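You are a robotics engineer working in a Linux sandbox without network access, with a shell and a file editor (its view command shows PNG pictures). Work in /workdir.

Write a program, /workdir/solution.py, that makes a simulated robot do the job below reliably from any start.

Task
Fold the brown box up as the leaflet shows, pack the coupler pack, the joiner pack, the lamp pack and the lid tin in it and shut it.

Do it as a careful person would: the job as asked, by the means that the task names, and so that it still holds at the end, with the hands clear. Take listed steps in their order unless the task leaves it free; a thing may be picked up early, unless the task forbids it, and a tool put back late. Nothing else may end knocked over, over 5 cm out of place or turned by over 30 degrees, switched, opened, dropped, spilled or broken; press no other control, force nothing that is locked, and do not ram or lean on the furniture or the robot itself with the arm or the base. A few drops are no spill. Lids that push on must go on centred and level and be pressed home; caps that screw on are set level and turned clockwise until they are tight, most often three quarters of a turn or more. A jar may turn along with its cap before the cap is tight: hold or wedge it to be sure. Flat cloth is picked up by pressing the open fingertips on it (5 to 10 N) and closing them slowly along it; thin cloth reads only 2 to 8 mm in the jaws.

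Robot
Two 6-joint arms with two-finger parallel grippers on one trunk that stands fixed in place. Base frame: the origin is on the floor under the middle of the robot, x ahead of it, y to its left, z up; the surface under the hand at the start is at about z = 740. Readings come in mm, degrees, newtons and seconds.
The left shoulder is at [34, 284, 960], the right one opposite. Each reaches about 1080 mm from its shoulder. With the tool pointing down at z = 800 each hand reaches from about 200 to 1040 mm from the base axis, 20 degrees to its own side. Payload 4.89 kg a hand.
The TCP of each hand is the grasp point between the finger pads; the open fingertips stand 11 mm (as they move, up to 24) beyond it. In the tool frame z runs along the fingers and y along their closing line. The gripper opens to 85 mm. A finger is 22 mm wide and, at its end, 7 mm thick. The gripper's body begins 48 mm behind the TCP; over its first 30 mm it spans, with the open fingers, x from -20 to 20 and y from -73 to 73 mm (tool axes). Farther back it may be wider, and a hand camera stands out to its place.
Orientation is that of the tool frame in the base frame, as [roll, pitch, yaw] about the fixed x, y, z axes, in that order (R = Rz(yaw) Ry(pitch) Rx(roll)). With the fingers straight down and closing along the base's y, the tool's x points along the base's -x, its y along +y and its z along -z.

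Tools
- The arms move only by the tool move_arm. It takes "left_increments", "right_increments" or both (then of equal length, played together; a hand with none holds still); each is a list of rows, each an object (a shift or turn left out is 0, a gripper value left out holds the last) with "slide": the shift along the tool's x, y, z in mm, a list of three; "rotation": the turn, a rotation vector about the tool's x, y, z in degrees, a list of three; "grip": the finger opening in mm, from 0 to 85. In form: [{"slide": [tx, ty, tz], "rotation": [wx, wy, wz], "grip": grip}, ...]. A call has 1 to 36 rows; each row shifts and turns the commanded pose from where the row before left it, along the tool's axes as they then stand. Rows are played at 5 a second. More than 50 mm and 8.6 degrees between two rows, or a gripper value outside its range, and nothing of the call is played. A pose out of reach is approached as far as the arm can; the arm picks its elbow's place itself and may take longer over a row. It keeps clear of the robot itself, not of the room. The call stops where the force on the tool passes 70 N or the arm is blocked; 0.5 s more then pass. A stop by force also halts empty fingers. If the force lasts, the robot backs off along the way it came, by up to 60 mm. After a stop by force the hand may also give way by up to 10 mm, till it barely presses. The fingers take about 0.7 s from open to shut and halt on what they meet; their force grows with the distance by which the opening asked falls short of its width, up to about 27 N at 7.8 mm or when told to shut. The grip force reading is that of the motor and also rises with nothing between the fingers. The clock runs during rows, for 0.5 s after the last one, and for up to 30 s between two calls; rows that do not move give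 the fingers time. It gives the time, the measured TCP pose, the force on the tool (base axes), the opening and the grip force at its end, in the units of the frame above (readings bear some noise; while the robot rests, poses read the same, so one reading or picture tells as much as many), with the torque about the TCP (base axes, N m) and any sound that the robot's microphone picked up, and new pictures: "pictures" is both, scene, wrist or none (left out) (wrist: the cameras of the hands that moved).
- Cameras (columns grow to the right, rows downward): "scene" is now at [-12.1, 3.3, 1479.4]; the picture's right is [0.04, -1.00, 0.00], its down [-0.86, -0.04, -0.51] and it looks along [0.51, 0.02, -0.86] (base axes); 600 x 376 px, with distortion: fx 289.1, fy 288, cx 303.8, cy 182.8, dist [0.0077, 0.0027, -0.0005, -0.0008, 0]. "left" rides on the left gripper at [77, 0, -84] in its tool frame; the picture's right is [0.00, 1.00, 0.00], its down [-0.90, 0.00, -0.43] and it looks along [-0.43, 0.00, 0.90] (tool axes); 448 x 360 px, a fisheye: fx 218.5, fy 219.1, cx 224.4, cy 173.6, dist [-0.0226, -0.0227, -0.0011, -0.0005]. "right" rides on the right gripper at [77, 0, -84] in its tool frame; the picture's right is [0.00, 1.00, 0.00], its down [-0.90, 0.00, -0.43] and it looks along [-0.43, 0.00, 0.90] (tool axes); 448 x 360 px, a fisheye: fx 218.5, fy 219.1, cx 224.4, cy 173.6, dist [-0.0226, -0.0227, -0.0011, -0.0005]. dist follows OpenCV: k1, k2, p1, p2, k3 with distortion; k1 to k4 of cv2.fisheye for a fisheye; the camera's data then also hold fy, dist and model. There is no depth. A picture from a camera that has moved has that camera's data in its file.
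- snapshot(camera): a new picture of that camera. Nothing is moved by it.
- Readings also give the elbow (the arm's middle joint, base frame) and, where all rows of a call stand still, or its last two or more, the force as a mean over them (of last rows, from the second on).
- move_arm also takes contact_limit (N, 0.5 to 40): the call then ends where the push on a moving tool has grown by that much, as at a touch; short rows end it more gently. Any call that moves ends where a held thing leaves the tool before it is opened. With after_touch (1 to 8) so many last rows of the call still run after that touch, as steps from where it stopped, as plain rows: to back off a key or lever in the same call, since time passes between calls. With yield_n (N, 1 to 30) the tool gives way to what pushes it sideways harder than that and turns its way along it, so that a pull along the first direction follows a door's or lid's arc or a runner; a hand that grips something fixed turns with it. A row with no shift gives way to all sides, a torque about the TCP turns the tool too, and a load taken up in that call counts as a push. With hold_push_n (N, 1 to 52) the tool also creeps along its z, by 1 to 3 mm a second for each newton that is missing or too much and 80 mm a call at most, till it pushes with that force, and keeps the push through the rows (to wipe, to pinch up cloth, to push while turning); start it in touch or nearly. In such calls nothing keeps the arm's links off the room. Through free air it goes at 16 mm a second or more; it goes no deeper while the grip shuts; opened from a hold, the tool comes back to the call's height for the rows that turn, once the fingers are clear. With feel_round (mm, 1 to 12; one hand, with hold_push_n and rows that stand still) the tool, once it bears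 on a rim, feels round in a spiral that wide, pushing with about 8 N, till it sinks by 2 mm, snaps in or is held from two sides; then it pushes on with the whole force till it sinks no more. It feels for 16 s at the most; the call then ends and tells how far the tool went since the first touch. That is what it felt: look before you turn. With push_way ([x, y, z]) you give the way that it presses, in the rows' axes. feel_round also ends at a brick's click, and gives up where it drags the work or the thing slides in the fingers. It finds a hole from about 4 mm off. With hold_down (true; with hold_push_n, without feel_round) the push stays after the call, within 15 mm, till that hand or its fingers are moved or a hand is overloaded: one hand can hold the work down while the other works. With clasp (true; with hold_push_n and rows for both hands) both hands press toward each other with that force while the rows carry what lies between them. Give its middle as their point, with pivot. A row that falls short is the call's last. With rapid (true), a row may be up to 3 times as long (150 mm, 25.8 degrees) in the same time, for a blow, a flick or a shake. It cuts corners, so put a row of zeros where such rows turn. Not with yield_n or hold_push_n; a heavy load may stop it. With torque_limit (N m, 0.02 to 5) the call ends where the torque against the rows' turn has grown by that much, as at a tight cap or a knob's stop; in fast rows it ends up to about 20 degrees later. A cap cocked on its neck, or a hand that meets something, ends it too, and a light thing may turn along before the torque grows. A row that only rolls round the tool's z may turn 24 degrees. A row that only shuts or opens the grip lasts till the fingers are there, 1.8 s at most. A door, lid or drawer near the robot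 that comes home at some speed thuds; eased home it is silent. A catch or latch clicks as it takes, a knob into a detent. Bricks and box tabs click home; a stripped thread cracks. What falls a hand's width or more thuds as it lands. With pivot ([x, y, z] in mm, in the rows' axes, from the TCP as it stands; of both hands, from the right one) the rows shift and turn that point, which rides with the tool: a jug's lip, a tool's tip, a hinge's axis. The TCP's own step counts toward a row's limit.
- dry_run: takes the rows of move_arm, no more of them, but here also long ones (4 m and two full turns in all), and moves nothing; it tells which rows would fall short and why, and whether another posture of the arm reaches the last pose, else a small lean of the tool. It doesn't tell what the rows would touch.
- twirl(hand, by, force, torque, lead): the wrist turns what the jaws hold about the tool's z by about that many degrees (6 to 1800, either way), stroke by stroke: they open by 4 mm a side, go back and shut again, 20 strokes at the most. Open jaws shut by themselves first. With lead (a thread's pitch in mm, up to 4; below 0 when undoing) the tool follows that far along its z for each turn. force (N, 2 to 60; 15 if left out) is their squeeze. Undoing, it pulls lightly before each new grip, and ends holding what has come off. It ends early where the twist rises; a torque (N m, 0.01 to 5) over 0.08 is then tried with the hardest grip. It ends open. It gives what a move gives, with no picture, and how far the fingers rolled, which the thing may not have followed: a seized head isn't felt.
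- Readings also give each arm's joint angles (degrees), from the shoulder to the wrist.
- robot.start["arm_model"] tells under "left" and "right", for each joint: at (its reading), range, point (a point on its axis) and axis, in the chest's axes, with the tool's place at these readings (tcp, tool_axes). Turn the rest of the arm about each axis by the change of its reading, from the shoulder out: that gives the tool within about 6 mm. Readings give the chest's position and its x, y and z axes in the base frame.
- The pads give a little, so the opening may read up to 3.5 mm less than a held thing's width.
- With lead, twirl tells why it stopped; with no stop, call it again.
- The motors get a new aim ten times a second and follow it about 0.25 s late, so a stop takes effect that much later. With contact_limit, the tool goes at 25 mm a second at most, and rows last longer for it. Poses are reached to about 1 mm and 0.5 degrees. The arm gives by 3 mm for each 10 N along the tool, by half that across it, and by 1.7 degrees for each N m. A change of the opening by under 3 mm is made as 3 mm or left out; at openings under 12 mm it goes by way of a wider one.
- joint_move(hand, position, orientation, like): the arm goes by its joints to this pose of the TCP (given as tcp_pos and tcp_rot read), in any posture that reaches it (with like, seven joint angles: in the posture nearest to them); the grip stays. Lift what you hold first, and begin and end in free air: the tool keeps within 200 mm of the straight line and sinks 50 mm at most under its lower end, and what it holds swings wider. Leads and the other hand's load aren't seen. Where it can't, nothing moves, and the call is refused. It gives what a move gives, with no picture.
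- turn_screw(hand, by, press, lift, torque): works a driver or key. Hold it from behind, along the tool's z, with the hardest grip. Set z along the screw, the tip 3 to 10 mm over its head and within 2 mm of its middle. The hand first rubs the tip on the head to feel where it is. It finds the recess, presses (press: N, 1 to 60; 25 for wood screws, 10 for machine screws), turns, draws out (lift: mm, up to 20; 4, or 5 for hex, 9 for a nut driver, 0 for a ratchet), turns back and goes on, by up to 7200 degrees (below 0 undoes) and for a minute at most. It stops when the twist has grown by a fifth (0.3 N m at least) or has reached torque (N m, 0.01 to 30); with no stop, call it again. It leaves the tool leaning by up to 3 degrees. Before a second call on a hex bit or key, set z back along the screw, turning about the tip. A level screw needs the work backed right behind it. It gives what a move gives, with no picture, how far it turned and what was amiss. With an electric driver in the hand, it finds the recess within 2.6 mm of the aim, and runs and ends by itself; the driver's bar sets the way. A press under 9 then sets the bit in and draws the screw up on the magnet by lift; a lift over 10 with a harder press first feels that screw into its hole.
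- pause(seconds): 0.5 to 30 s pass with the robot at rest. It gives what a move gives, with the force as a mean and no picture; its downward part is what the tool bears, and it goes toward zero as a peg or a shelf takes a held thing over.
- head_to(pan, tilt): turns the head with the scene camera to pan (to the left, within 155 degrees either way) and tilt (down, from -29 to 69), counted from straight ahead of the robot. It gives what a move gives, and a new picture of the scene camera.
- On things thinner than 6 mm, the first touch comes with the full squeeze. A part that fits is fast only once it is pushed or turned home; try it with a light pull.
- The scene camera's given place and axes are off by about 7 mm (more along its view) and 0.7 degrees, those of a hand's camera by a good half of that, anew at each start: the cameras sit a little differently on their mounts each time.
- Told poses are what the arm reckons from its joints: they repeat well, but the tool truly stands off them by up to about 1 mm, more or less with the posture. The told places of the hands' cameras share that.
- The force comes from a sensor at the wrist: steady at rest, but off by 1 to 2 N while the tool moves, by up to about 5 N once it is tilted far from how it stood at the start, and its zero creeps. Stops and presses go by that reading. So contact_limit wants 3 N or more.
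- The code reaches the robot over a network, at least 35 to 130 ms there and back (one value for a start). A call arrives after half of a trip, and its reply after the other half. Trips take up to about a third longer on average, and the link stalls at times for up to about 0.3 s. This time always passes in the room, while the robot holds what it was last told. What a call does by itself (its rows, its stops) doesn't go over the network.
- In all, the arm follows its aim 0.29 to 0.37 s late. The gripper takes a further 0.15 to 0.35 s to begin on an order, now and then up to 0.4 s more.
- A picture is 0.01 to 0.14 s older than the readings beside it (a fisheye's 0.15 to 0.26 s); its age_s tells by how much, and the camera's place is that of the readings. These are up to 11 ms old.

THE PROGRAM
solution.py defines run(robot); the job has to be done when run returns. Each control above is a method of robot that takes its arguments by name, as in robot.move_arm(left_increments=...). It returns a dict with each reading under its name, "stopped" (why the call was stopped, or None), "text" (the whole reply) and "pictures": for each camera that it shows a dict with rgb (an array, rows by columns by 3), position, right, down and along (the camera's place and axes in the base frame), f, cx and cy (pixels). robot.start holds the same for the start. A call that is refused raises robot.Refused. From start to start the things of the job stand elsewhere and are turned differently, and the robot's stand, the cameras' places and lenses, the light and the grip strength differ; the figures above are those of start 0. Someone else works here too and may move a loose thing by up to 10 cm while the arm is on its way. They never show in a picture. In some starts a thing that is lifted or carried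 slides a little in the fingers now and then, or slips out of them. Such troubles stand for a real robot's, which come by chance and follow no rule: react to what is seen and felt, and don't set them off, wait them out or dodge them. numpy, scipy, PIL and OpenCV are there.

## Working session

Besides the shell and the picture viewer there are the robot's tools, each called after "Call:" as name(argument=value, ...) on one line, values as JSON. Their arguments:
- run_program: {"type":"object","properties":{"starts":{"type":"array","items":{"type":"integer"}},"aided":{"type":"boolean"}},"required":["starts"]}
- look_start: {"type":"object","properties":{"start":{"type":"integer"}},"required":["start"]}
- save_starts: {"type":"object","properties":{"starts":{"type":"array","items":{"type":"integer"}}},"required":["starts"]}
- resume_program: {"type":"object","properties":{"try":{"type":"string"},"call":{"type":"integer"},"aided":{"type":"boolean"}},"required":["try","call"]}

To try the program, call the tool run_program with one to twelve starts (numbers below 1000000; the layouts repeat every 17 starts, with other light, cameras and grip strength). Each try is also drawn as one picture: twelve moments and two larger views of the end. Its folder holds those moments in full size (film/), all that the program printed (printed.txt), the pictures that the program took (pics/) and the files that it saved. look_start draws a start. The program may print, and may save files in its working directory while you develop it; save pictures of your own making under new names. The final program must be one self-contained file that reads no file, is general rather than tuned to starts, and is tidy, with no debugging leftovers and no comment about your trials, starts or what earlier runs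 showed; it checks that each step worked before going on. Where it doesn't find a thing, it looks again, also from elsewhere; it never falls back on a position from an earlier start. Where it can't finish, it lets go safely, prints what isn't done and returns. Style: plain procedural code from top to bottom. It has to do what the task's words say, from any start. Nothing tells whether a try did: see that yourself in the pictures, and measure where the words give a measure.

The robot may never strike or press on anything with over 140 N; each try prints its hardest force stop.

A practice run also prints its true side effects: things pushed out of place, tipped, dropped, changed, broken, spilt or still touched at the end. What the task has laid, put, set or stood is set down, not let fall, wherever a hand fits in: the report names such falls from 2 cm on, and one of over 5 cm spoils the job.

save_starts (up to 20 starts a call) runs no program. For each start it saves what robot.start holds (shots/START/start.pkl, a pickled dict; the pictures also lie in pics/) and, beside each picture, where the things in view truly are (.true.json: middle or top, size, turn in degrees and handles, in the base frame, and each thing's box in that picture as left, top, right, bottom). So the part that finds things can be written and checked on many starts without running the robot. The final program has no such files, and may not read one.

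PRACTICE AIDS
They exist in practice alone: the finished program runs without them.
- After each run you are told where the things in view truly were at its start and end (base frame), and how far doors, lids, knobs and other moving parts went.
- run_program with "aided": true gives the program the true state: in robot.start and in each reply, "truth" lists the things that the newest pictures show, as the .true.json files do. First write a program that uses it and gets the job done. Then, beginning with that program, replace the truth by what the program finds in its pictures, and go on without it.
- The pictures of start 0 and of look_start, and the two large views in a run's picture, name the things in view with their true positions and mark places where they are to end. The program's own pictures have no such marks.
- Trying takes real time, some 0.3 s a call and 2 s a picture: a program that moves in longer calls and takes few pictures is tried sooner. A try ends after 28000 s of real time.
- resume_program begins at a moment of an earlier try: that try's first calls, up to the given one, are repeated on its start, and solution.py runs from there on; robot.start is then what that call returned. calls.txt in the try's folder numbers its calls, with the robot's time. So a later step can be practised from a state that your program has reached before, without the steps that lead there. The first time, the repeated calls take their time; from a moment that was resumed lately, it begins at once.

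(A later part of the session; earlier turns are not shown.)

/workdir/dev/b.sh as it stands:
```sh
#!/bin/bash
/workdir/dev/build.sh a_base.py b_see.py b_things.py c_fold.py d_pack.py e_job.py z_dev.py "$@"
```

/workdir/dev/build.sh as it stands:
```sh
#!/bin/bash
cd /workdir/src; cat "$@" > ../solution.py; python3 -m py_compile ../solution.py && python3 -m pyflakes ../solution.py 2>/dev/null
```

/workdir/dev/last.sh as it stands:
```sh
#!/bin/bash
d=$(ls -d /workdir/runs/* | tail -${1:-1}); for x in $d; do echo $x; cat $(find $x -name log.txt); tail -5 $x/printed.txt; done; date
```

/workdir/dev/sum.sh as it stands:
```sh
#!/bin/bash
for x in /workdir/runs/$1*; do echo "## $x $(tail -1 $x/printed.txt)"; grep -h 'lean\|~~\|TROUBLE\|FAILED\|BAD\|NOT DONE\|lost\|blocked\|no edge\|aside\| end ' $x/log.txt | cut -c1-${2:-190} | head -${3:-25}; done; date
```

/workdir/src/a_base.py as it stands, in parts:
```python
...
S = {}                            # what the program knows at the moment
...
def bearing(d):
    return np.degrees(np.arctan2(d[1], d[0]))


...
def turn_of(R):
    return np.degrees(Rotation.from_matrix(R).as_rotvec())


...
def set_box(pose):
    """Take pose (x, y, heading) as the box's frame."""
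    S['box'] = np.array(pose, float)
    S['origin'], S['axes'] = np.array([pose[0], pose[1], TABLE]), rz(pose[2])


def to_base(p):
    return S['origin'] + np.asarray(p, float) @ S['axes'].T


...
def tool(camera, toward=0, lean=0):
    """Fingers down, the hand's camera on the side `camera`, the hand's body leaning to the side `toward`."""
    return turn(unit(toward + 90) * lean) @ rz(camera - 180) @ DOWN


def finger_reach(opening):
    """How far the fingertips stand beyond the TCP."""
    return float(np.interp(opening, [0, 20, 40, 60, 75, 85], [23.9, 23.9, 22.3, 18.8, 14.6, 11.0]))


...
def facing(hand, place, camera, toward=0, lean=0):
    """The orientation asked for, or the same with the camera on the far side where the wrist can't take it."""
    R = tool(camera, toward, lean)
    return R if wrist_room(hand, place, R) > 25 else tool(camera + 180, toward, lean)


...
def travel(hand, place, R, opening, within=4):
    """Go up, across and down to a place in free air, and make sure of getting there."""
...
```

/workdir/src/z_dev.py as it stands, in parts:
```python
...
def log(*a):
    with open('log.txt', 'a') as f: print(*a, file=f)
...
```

```bash
cd /workdir && dev/sum.sh 056; cat > dev/margins.sh <<'E'
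for k in "'side'" "'ear'" "'wing'" flap "front top inner [[]" "front top inner (" back; do echo -n "$k: "; grep -h "folds.*$k" /workdir/runs/$1*/log.txt | sed 's/.*\[//; s/\]//' | awk '{m=-999; for(i=2;i<=NF;i++) if($i>m) m=$i; printf "%d ", $1-m} END{print ""}'; done
E
bash dev/margins.sh 056; grep -h "back lifted" runs/056*/log.txt | cut -c1-100
```

```text
## /workdir/runs/056_start18 Not done: raise the back wall; pack the things; shut the lid
    find d30 0.74 moved [1.2 0.3 0.1] err [-2.8  0.9  0.4] BAD IW=101 LBE=89 LS=89 flap=80 RBE=88 RS=89
[573] no edge | l [ 172.3 -124.7    0.4] F[-0.4 -7.1  9.4] w14 
     FAILED LBE=89 LLW=95 flap=80 RBE=88 RS=89 WT=78 [-1.2 -0.5 -0.3]
    lean right [10.7 20.7] gap 385
    lean right [50.6 24.9] gap 376
   ~~ ["right hand out of reach, approached as far as the arm can: row 8 (row 8: the arm would meet the robot's body; short by 23.0 mm and 1.0 degrees)"]
TROUBLE the right arm could not follow its path
     FAILED BW=14 FW=90 IW=102 LBE=89 LS=89 lid=4 flap=80 RBE=88 RS=89 WT=77 [1.1 1.5 0.4]
    lean right [11.1 20.9] gap 386
    lean right [46.1 25. ] gap 377
   ~~ ["right hand out of reach, approached as far as the arm can: row 8 (row 8: the arm would meet the robot's body; short by 23.0 mm and 1.0 degrees)"]
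TROUBLE the right arm could not follow its path
     FAILED BW=17 FW=90 IW=102 LBE=89 LS=88 lid=4 flap=80 RBE=88 RS=88 WT=77 [ 1.4 -0.1  0.7]
    lean right [10.7 20. ] gap 385
    lean right [43.5 24.2] gap 376
   ~~ ["right hand out of reach, approached as far as the arm can: row 8 (row 8: the arm would meet the robot's body; short by 23.0 mm and 1.0 degrees)"]
TROUBLE the right arm could not follow its path
     FAILED BW=19 FW=90 IW=102 LBE=89 LS=88 lid=4 flap=80 RBE=88 RS=88 WT=77 [1.2 0.3 0.5]
NOT DONE raise the back wall
     end FW=90 IW=102 LBE=89 LLW=95 lid=4 flap=80 RBE=88 RLW=95 RS=88 WT=77 [1.2 0.3 0.5]
## /workdir/runs/056_start20 The box is folded, packed and shut.
    find d21 0.61 moved [-0.2  0.8  0.3] err [-2.6  0.1  0.4] BAD 
     end BW=87 FW=90 IW=103 LLW=94 LS=90 lid=93 flap=86 RBE=89 RLW=96 RS=90 WT=76 [-0.9 -0.3  0.1]
## /workdir/runs/056_start22 The box is folded, packed and shut.
     end BW=87 FW=90 IW=102 LLW=94 LS=90 lid=94 flap=86 RBE=89 RLW=95 RS=90 WT=76 [1.6 1.3 0.2]
## /workdir/runs/056_start23 The box is folded, packed and shut.
    lean right [21.2  0. ] gap 218
    lean right [25.1  0. ] gap 219
    lean right [9.8 0. ] gap 280
    lean right [13.8  0. ] gap 280
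     end BW=87 FW=90 IW=100 LBE=89 LLW=94 LS=90 lid=94 flap=86 RLW=95 RS=90 WT=79 [-0.   0.9 -0.2]
## /workdir/runs/056_start25 The box is folded, packed and shut.
    find d28 0.55 moved [ 0.8 -3.5  1. ] err [ 1.4 -3.   1.2] BAD IW=101 LBE=88 LS=89 RBE=88 RS=89
     end BW=87 FW=90 IW=103 LS=90 lid=94 flap=86 RBE=89 RLW=94 RS=90 WT=76 [ 0.9 -1.1 -0.3]
## /workdir/runs/056_start26 The box is folded, packed and shut.
    find d43 0.77 moved [-2.7 -1.4 -0.4] err [-2.8 -0.8  0.3] BAD BW=41 FW=90 IW=100 LBE=89 lid=6 flap=82 RBE=88 RLW=94 RS=89 WT=79
    find d54 0.75 moved [0.6 0.8 0.8] err [-1.  -1.9  1.8] BAD BW=41 FW=90 IW=100 LBE=89 LLW=96 LS=89 RBE=88 RLW=94 RS=89 WT=79
     end BW=87 FW=90 IW=100 LBE=89 LLW=96 LS=90 lid=93 flap=87 RLW=94 RS=90 WT=78 [-0.1 -1.7 -0.4]
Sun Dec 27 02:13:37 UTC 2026
'side': 37 38 33 34 20 31 37 32 26 29 32 37 32 29 44 27 21 20 31 40 30 39 33 32 40 36 42 39 32 23 
'ear': 16 14 15 12 11 10 7 11 9 11 14 11 12 10 15 12 8 15 14 11 16 8 13 13 
'wing': 20 -12 18 20 19 17 22 18 19 20 16 21 13 
flap: 25 26 30 15 25 21 
front top inner [[]: 17 32 14 18 15 12 
front top inner (: 20 29 44 40 40 23 
back: -37 -32 20 19 -22 -28 16 19 -45 -34 24 19 -36 -35 23 24 -41 -47 36 36 
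     back lifted BW=14 FW=90 IW=102 LBE=89 LS=89 lid=4 flap=80 RBE=88 RS=89 WT=77 [1.1 1.5 0.4]
     back lifted BW=17 FW=90 IW=102 LBE=89 LS=88 lid=4 flap=80 RBE=88 RS=88 WT=77 [ 1.4 -0.1  0.7]
     back lifted BW=19 FW=90 IW=102 LBE=89 LS=88 lid=4 flap=80 RBE=88 RS=88 WT=77 [1.2 0.3 0.5]
     back lifted BW=13 FW=90 IW=102 LBE=88 LS=89 lid=5 flap=80 RBE=88 RS=89 WT=76 [-0.2  0.8  0.1]
     back lifted BW=12 FW=90 IW=102 LBE=88 LS=89 lid=6 flap=81 RBE=87 RS=89 WT=77 [ 0.3  1.6 -0.4]
     back lifted BW=14 FW=90 IW=100 LBE=88 LS=89 lid=4 flap=80 RBE=88 RS=89 WT=79 [ 0.1  1.4 -0.6]
     back lifted BW=14 FW=90 IW=102 LBE=88 LS=89 lid=5 flap=79 RBE=88 RS=89 WT=77 [0.9 0.5 0.3]
     back lifted BW=13 FW=90 LBE=89 LS=89 lid=4 flap=82 RBE=88 RLW=94 RS=89 WT=79 [ 0.4 -0.3  0.3]
```

```bash
cd /workdir; grep -n -B6 -A6 'limit at' runs/056_start18/log.txt | cut -c1-230; cat > src/x.py <<'E'


import re
def one_rows(hand, path):
    p0, R0 = S['aim'][hand]; rows = []
    for place, R, opening in path:
        R1 = S['axes'] @ R; p1 = to_base(place) - R1[:, 2] * finger_reach(opening)
        rows.append({'slide': ((p1 - p0) @ R0).tolist(), 'rotation': turn_of(R0.T @ R1).tolist(), 'grip': opening}); p0, R0 = p1, R1
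    return rows
def short(hand, path):
    t = S['robot'].dry_run(**{hand + '_increments': one_rows(hand, path)})['text']
    m = re.search(r'row ([\d, ]+)\(row \d+: ([^;]*)', t)
    return ([int(x) for x in m.group(1).replace(',', ' ').split()], m.group(2)) if m else ([], t[:60])


def dev_start(todo):
    set_box((0, 0, 0))
    travel('left', (400, 650, 250), tool(90), 85)
    set_box((470, -22, -151.5))
    R = facing('right', (200, 0, 0), 180); log('camera', bearing(R[:, 0]))
    for cam in (0, 180):
      for lean in (0, 10, 18, 25):
        out = []
        for z in (0, 22, 47, 70, 100):
            us = np.arange(150, 330, 5)
            rows, why = short('right', [((u, 0, z), tool(cam, 0, lean), 36) for u in us])
            out.append(f'{z}:{us[rows[0]-1] if rows else None}{why[18:24] if rows else ""}')
        log(cam, lean, out)
    return []
E
dev/b.sh x.py
```

```text
109-    find d31 0.84 moved [-1.7 -0.3 -0.2] err [-1.2  0.3  0.2]  LBE=89 LFE=90 LLW=95 LS=89 flap=80 RBE=88 WT=78
110-    folds ('wing', 1) [84 64 64 63 64]
111-[545] === fold the second wing up 
112-    find d32 0.89 moved [-0.6 -0.3 -0. ] err [-0.6  0.3  0.2]  LBE=89 LLW=95 LS=89 flap=80 RBE=88 RS=89 WT=78
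113-[554] hold | r [159.3  35.    5.2] F[ 4.9 -1.7 29.9] w21 
114-    find d33 0.72 moved [-0.1 -0.5 -0.1] err [0.6 0.3 0.1]  IW=101 LBE=89 LLW=95 LS=89 flap=80 RBE=88 RS=89
115:[567] !! | l [ 172.  -134.5    0.5] F[-0.3 -0.3  0.4] w14 STOP stopped in row 2 (left hand): the force on the tool passed its limit at 70 N (the readings are from after the 
116-[573] no edge | l [ 172.3 -124.7    0.4] F[-0.4 -7.1  9.4] w14 
117-    find d34 0.81 moved [ 5.4 -5.5  0.9] err [-1.3 -0.4  0. ]  LBE=89 LLW=95 flap=80 RBE=88 RFE=90 RS=89 WT=78
118-    find d35 0.80 moved [-0.2  0.  -0.3] err [-1.2 -0.5 -0.3]  LBE=89 LLW=95 flap=80 RBE=88 RS=89 WT=78
119-    folds ('wing', -1) [46 48 50 53 58]
120-     FAILED LBE=89 LLW=95 flap=80 RBE=88 RS=89 WT=78 [-1.2 -0.5 -0.3]
121-[589] === fold the second wing up 
```

Call:
run_program(starts=[18], aided=true)

```text
start 18: the program ran to its end; ended at 9 s after 44 calls; force stops 0; side effects: none; picture: runs/057_start18/film.png
truly, at the start (base frame, mm): brown box middle [463.0, -20.0, 741.0], turned 118.0 degrees; coupler pack middle [286.0, 218.0, 749.0], turned 138.0 degrees; brown box inside top [462.0, -20.0, 743.0], turned 118.0 degrees; joiner pack middle [288.0, 105.0, 749.0], turned -80.0 degrees; lamp pack middle [556.0, -216.0, 749.0], turned -88.0 degrees; lid tin middle [251.0, -219.0, 749.0], turned -34.0 degrees; brown box left side middle [518.0, -120.0, 741.0], turned to 0.0 degrees (shut 90.0, open 0.0); brown box left back ear middle [446.0, -158.0, 741.0], turned to 0.0 degrees (shut 90.0, open 0.0); brown box left front ear middle [592.0, -80.0, 741.0], turned to -0.0 degrees (shut 90.0, open 0.0); brown box right front ear middle [483.0, 121.0, 741.0], turned to -0.0 degrees (shut 90.0,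 open 0.0); brown box left lid wing middle [371.0, -187.0, 741.0], turned to 0.0 degrees (shut 90.0, open 0.0); brown box inner wall middle [580.0, 44.0, 741.0], turned to 0.0 degrees (shut 90.0, open 0.0); brown box wall top middle [558.0, 32.0, 741.0], turned to -0.0 degrees (shut 90.0, open 0.0); brown box right side middle [409.0, 81.0, 741.0], turned to 0.0 degrees (shut 90.0, open 0.0); brown box front wall middle [535.0, 19.0, 741.0], turned to -0.0 degrees (shut 90.0, open 0.0); folded red t-shirt middle [340.0, -437.0, 771.0], turned 1.0 degrees
truly, at the end (base frame, mm): brown box middle [463.0, -20.0, 741.0], turned 118.0 degrees; coupler pack middle [286.0, 218.0, 749.0], turned 138.0 degrees; brown box inside top [462.0, -20.0, 743.0], turned 118.0 degrees; joiner pack middle [288.0, 105.0, 749.0], turned -80.0 degrees; lamp pack middle [556.0, -216.0, 749.0], turned -88.0 degrees; lid tin middle [251.0, -219.0, 749.0], turned -34.0 degrees; brown box left side middle [518.0, -120.0, 741.0], turned to 0.0 degrees (shut 90.0, open 0.0); brown box left back ear middle [446.0, -158.0, 741.0], turned to 0.0 degrees (shut 90.0, open 0.0); brown box left front ear middle [592.0, -80.0, 741.0], turned to -0.0 degrees (shut 90.0, open 0.0); brown box left lid wing middle [371.0, -187.0, 741.0], turned to 0.0 degrees (shut 90.0, open 0.0); folded red t-shirt middle [340.0, -437.0, 771.0], turned 1.0 degrees; folded red t-shirt middle [347.0, -428.0, 750.0], turned -1.0 degrees; brown box back wall middle [391.0, -58.0, 741.0], turned to -0.0 degrees (shut 90.0, open 0.0); brown box front wall middle [535.0, 19.0, 741.0], turned to -0.0 degrees (shut 90.0, open 0.0); brown box wall top middle [558.0, 32.0, 741.0], turned to -0.0 degrees (shut 90.0, open 0.0);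 brown box lid middle [324.0, -95.0, 741.0], turned to -0.0 degrees (shut 90.0, open 0.0)
truly, parts that move: brown box left side turns from 90 (shut) to 0 (open) degrees: 0 at the start, 0 to 0 on the way, 0 at the end; brown box left back ear turns from 90 (shut) to 0 (open) degrees: 0 at the start, 0 to 0 on the way, 0 at the end; brown box left front ear turns from 90 (shut) to 0 (open) degrees: -0 at the start, -0 to -0 on the way, -0 at the end; brown box right front ear turns from 90 (shut) to 0 (open) degrees: -0 at the start, -0 to -0 on the way, -0 at the end; brown box left lid wing turns from 90 (shut) to 0 (open) degrees: 0 at the start, 0 to 0 on the way, 0 at the end; brown box inner wall turns from 90 (shut) to 0 (open) degrees: 0 at the start, 0 to 0 on the way, 0 at the end; brown box wall top turns from 90 (shut) to 0 (open) degrees: -0 at the start, -0 to -0 on the way, -0 at the end; brown box right side turns from 90 (shut) to 0 (open) degrees: 0 at the start, 0 to 0 on the way, 0 at the end
The box is folded, packed and shut.
```

```bash
cd /workdir && dev/last.sh | sed 's/np.int64//g' | cut -c1-300
```

```text
/workdir/runs/057_start18
camera -7.016709298534876e-15
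0 0 ['0:305 the r', '22:315 the r', '47:315 the r', '70:None', '100:None']
0 10 ['0:275 the r', '22:285 the r', '47:295 the r', '70:310 the r', '100:None']
0 18 ['0:240 the r', '22:240 the r', '47:250 the r', '70:260 the r', '100:280 the r']
0 25 ['0:220 the r', '22:215 the r', '47:215 the r', '70:220 the r', '100:240 the r']
180 0 ['0:150 (1 is', '22:150 (1 is', '47:150 (1 is', '70:150 (1 is', '100:150 (1 is']
180 10 ['0:150 (1 is', '22:150 (1 is', '47:150 (1 is', '70:150 (1 is', '100:150 (1 is']
180 18 ['0:150 (1 is', '22:150 (1 is', '47:150 (1 is', '70:150 (1 is', '100:150 (1 is']
180 25 ['0:150 (1 is', '22:150 (1 is', '47:150 (1 is', '70:150 (1 is', '100:150 (1 is']
     end  [-5.2  5.1  0.5]
The box is folded, packed and shut.
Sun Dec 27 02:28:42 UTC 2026
```

```bash
cd /workdir && ls && ls src dev && wc -l src/*.py && cat dev/b.sh && cat src/a_base.py
```

```text
__pycache__
dev
old
pics
runs
shots
solution.py
solution_052.py
src
start0
v
dev:
b.sh
build.sh
cam.py
coarse.py
col.py
crop.py
e.py
e0.py
e1.py
e2.py
e3.py
ear.py
fit2.py
fit3.py
fitt.py
geo.py
hyp.py
last.sh
lastpics.py
lib0.py
margins.sh
masks.py
mk.sh
mont.py
near.py
ov.py
ov2.py
res.py
show.png
show.py
steps.py
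sum.sh
top.py
tt.py
vis.py

src:
a_base.py
b_see.py
b_things.py
c_fold.py
d_pack.py
e_job.py
r_resume.py
x.py
z_dev.py
  295 src/a_base.py
  254 src/b_see.py
  185 src/b_things.py
  377 src/c_fold.py
  220 src/d_pack.py
   71 src/e_job.py
    9 src/r_resume.py
   29 src/x.py
   53 src/z_dev.py
 1493 total
#!/bin/bash
/workdir/dev/build.sh a_base.py b_see.py b_things.py c_fold.py d_pack.py e_job.py z_dev.py "$@"
"""Fold the mailer box from its flat blank, pack four small things in it and shut it.

Lengths are in mm and angles in degrees. Most places are given in the box's own frame: its origin lies on the
table under the middle of the box's floor, u points toward the lid, v to the left of that and z up.
"""
import cv2
import numpy as np
from scipy import ndimage
from scipy.optimize import least_squares
from scipy.spatial import KDTree
from scipy.spatial.transform import Rotation

TABLE = 740.0
SAFE = 115.0                      # fingertips travel at this height over the table
LOW = 37.0                        # ... at this one with a thing between them
OVER_WALL = 64.0                  # ... and at this one to take it into the box
UP = np.array([0.0, 0.0, 1.0])
DOWN = np.diag([-1.0, 1.0, -1.0])
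HANDS = ('left', 'right')
ARM_AXIS = {'left': np.array([60.0, 420.0]), 'right': np.array([60.0, -420.0])}

S = {}                            # what the program knows at the moment


# ---------------------------------------------------------------- geometry

def sind(a):
    return np.sin(np.radians(a))


def cosd(a):
    return np.cos(np.radians(a))


def wrap(a, span=360):
    return (a + span / 2) % span - span / 2


def unit(a):
    return np.array([cosd(a), sind(a), 0.0])


def bearing(d):
    return np.degrees(np.arctan2(d[1], d[0]))


def turn(rotvec):
    return Rotation.from_rotvec(np.radians(rotvec)).as_matrix()


def turn_of(R):
    return np.degrees(Rotation.from_matrix(R).as_rotvec())


def rz(a):
    return turn(UP * a)


def set_box(pose):
    """Take pose (x, y, heading) as the box's frame."""
    S['box'] = np.array(pose, float)
    S['origin'], S['axes'] = np.array([pose[0], pose[1], TABLE]), rz(pose[2])


def to_base(p):
    return S['origin'] + np.asarray(p, float) @ S['axes'].T


def to_box(p):
    return (np.asarray(p, float) - S['origin']) @ S['axes']


def tool(camera, toward=0, lean=0):
    """Fingers down, the hand's camera on the side `camera`, the hand's body leaning to the side `toward`."""
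    return turn(unit(toward + 90) * lean) @ rz(camera - 180) @ DOWN


def finger_reach(opening):
    """How far the fingertips stand beyond the TCP."""
    return float(np.interp(opening, [0, 20, 40, 60, 75, 85], [23.9, 23.9, 22.3, 18.8, 14.6, 11.0]))


def other(hand):
    return 'left' if hand == 'right' else 'right'


# ---------------------------------------------------------------- arms

def note(reply):
    S['reply'] = reply
    S['clicks'] += sum(line.count('click') for line in reply['text'].splitlines() if 'heard' in line)
    return reply


def pose(hand):
    R = Rotation.from_euler('xyz', S['reply'][hand + '_tcp_rot'], degrees=True).as_matrix()
    return np.array(S['reply'][hand + '_tcp_pos'], float), R


def width(hand):
    return S['reply'][hand + '_width']


def tip(hand):
    p, R = pose(hand)
    return to_box(p + R[:, 2] * finger_reach(width(hand)))


def force(hand):
    return np.array(S['reply'][hand + '_contact_force']) @ S['axes']


def aim_from_reading(hand):
    """Reckon the pose that the arm is aiming at from where it stands and how far it gives under its load."""
    p, R = pose(hand)
    load = np.array(S['reply'][hand + '_contact_force'])
    if np.linalg.norm(load) > 2.5:
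        p = p - R @ (np.array([0.15, 0.15, 0.3]) * (load @ R))
    S['aim'][hand] = (p, R)


def wrist(hand, p, R):
    """Where the wrist is, seen from above, with the TCP in this pose; and the bearing of the arm that leads to it."""
    at = (p - 242 * R[:, 2])[:2]
    out = at - ARM_AXIS[hand]
    offset = np.degrees(np.arcsin(134 / max(np.linalg.norm(out), 150)))
    return at, bearing(out) + (offset if hand == 'left' else -offset)


def wrist_links(hand, p, R):
    at, arm = wrist(hand, p, R)
    return np.linspace(at, at - 100 * unit(arm)[:2], 6)


def within_reach(hand, p, R):
    """The orientation, leaned about the fingertips at p as far as it takes to suit the arm's reach, the trunk and the other arm."""
    top = p - 266 * R[:, 2]
    out, height = top[:2] - ARM_AXIS[hand], top[2] - TABLE
    near, far = np.interp(height, [250, 380], [292, 225]), np.interp(height, [270, 380, 500], [905, 892, 858])
    shift = out * (np.clip(np.linalg.norm(out), near, far) / np.linalg.norm(out) - 1)
    body, camera = p - 140 * R[:, 2], p + R @ [77, 0, -108]
    for part, least_x, least_z in [(body, 215, 240), (camera, 200, 106)]:
        shift[0] = max(shift[0], 2.6 * min(least_x - part[0], TABLE + least_z - part[2]))
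    gaps = wrist_links(hand, p - 24 * R[:, 2], R)[:, None] - wrist_links(other(hand), *S['aim'][other(hand)])
    gap = min(gaps.reshape(-1, 2), key=np.linalg.norm)
    shift = shift + gap * max(0, 112 / max(np.linalg.norm(gap), 60) - 1)
    log_lean(hand, shift, gap)
    return turn(0.225 * np.cross(UP, [*shift, 0])) @ R


def wrist_and_lean(hand, p, R):
    """Split an orientation into the camera's bearing, counted so that the wrist never has to pass its stop, and a lean."""
    axis = np.cross(UP, -R[:, 2])
    lean = axis * np.degrees(np.arccos(np.clip(-R[2, 2], -1, 1))) / max(np.linalg.norm(axis), 1e-9)
    stop = wrist(hand, p, R)[1]
    return stop + (bearing((turn(-lean) @ R)[:, 0]) - stop) % 360, lean


def wrist_room(hand, place, R):
    """How many degrees the wrist has left before its stop, in a pose given in the box's frame."""
    p, R = to_base(place), S['axes'] @ R
    return abs(wrap(wrist_and_lean(hand, p, R)[0] - wrist(hand, p, R)[1]))


def facing(hand, place, camera, toward=0, lean=0):
    """The orientation asked for, or the same with the camera on the far side where the wrist can't take it."""
    R = tool(camera, toward, lean)
    return R if wrist_room(hand, place, R) > 25 else tool(camera + 180, toward, lean)


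def rows_along(hand, path, step):
    """Rows for move_arm along a path of (fingertip place, orientation, opening) in the box's frame."""
    p0, R0 = S['aim'][hand]
    rows = []
    for place, R, opening in path:
        R1 = within_reach(hand, to_base(place), S['axes'] @ R)
        p1 = to_base(place) - R1[:, 2] * finger_reach(opening)
        (a0, lean0), (a1, lean1) = wrist_and_lean(hand, p0, R0), wrist_and_lean(hand, p1, R1)
        swing = np.hypot(a1 - a0, np.linalg.norm(lean1 - lean0))
        n = int(max(1, np.ceil(np.linalg.norm(p1 - p0) / step), np.ceil(swing / 7.5)))
        shift, opening0 = (p1 - p0) / n, S['opening'][hand]
        for k in np.arange(1, n + 1) / n:
            Rk = turn(lean0 + k * (lean1 - lean0)) @ rz(a0 + k * (a1 - a0) - 180) @ DOWN
            rows.append({'slide': (shift @ R0).tolist(), 'rotation': turn_of(R0.T @ Rk).tolist(),
                         'grip': float(opening0 + k * (opening - opening0))})
            R0 = Rk
        p0, S['opening'][hand] = p1, opening
    return rows


def follow_rows(hand, rows):
    """Keep track of the arm's aim through rows that it has played; in free air, readings correct the reckoning."""
    p, R = S['aim'][hand]
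    for row in rows:
        p, R = p + R @ row.get('slide', [0, 0, 0]), R @ turn(row.get('rotation', [0, 0, 0]))
    if np.linalg.norm(force(hand)) < 1.8 and tip(hand)[2] > 6 or tip(hand)[2] > SAFE - 10 and np.linalg.norm(force(hand)) < 5:
        at, turned = pose(hand)
        off, askew = at - p, turn_of(R.T @ turned)
        p = p + off * (1 if np.linalg.norm(off) > 1.6 else 0.3)
        R = R @ turn(askew * (1 if np.linalg.norm(askew) > 0.7 else 0.3))
    S['aim'][hand] = (p, R)


def play(hand, rows, **options):
    """Play rows for one hand. Returns why it stopped before their end, or None."""
    for first in range(0, len(rows), 36):
        reply = note(S['robot'].move_arm(**{hand + '_increments': rows[first:first + 36]}, **options))
        if reply['stopped']:
            log_stop([hand])
            for each in HANDS:
                aim_from_reading(each)
            return reply['stopped']
        if 'out of reach' in reply['text']:
            log_short(reply)
            aim_from_reading(hand)
            return 'out of reach'
        follow_rows(hand, rows[first:first + 36])
    return None


def move(hand, path, step=10, **options):
    """Follow a path that has to be within reach. Returns why the hand stopped before its end, or None."""
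    stopped = play(hand, rows_along(hand, path, step), **options)
    if stopped == 'out of reach':
        raise RuntimeError(f'the {hand} arm could not follow its path')
    return stopped


def grip(hand, opening):
    S['opening'][hand] = opening
    play(hand, [{'grip': opening}, {}])


def wait(seconds):
    note(S['robot'].pause(seconds=seconds))


def aimed(hand):
    """The fingertip place and orientation that the arm is aiming at, in the box's frame."""
    p, R = S['aim'][hand]
    return to_box(p + R[:, 2] * finger_reach(S['opening'][hand])), S['axes'].T @ R


def rise(hand, height=SAFE):
    place, R = aimed(hand)
    if place[2] < height - 1:
        for _ in range(3):
            if not play(hand, rows_along(hand, [((place[0], place[1], height), R, S['opening'][hand])], 25)):
                break


def detour(hand, place):
    """A waypoint, if one is needed, that takes the hand round the other one on its way to a place."""
    start, (at, R) = aimed(hand)[0][:2], aimed(other(hand))
    body, way = (at - 150 * R[:, 2])[:2], place[:2] - start
    k = (body - start) @ way / max(way @ way, 1.0)
    off = start + k * way - body
    if not 0.1 < k < 0.9 or np.linalg.norm(off) > 210:
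        return []
    return [body + off * 220 / max(np.linalg.norm(off), 1.0)]


def travel(hand, place, R, opening, within=4):
    """Go up, across and down to a place in free air, and make sure of getting there."""
    place = np.array(place, float)
    height = max(place[2], S['clear'])
    for _ in range(3):
        at, turned = aimed(hand)
        if np.linalg.norm(at[:2] - place[:2]) > 30 or np.linalg.norm(turn_of(turned.T @ R)) > 40:
            rise(hand, S['clear'])
            path = [((u, v, height), R, opening) for u, v in detour(hand, place) + [place[:2]]]
            play(hand, rows_along(hand, path + [(place, R, opening)] * bool(height > place[2]), 35))
        else:
            play(hand, rows_along(hand, [((*place[:2], max(place[2], at[2])), R, opening), (place, R, opening)], 25))
        if np.linalg.norm(tip(hand) - place) < within:
            return
    raise RuntimeError(f'the {hand} hand could not reach its place')


def park(*hands):
    """Take hands out of the way, each to its own side, with their cameras looking at the box."""
    for hand in hands:
        side = 1 if hand == 'left' else -1
        place = to_box([np.clip(S['box'][0] - 20, 400, 520), S['box'][1] + 270 * side, TABLE + 190])
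        out = bearing(place - [40, 0, 0])
        if np.linalg.norm(tip(hand) - place) > 25:
            travel(hand, place, tool(out, out, 30), 85, 40)


def bear_down(hand, newtons):
    """Press straight down, and keep pressing while the other hand works."""
    R = S['aim'][hand][1]
    play(hand, [{}] * 4, hold_push_n=newtons, hold_down=True, push_way=(-R[2]).tolist())
    aim_from_reading(hand)
    S['aim'][hand] = (S['aim'][hand][0], R)
```

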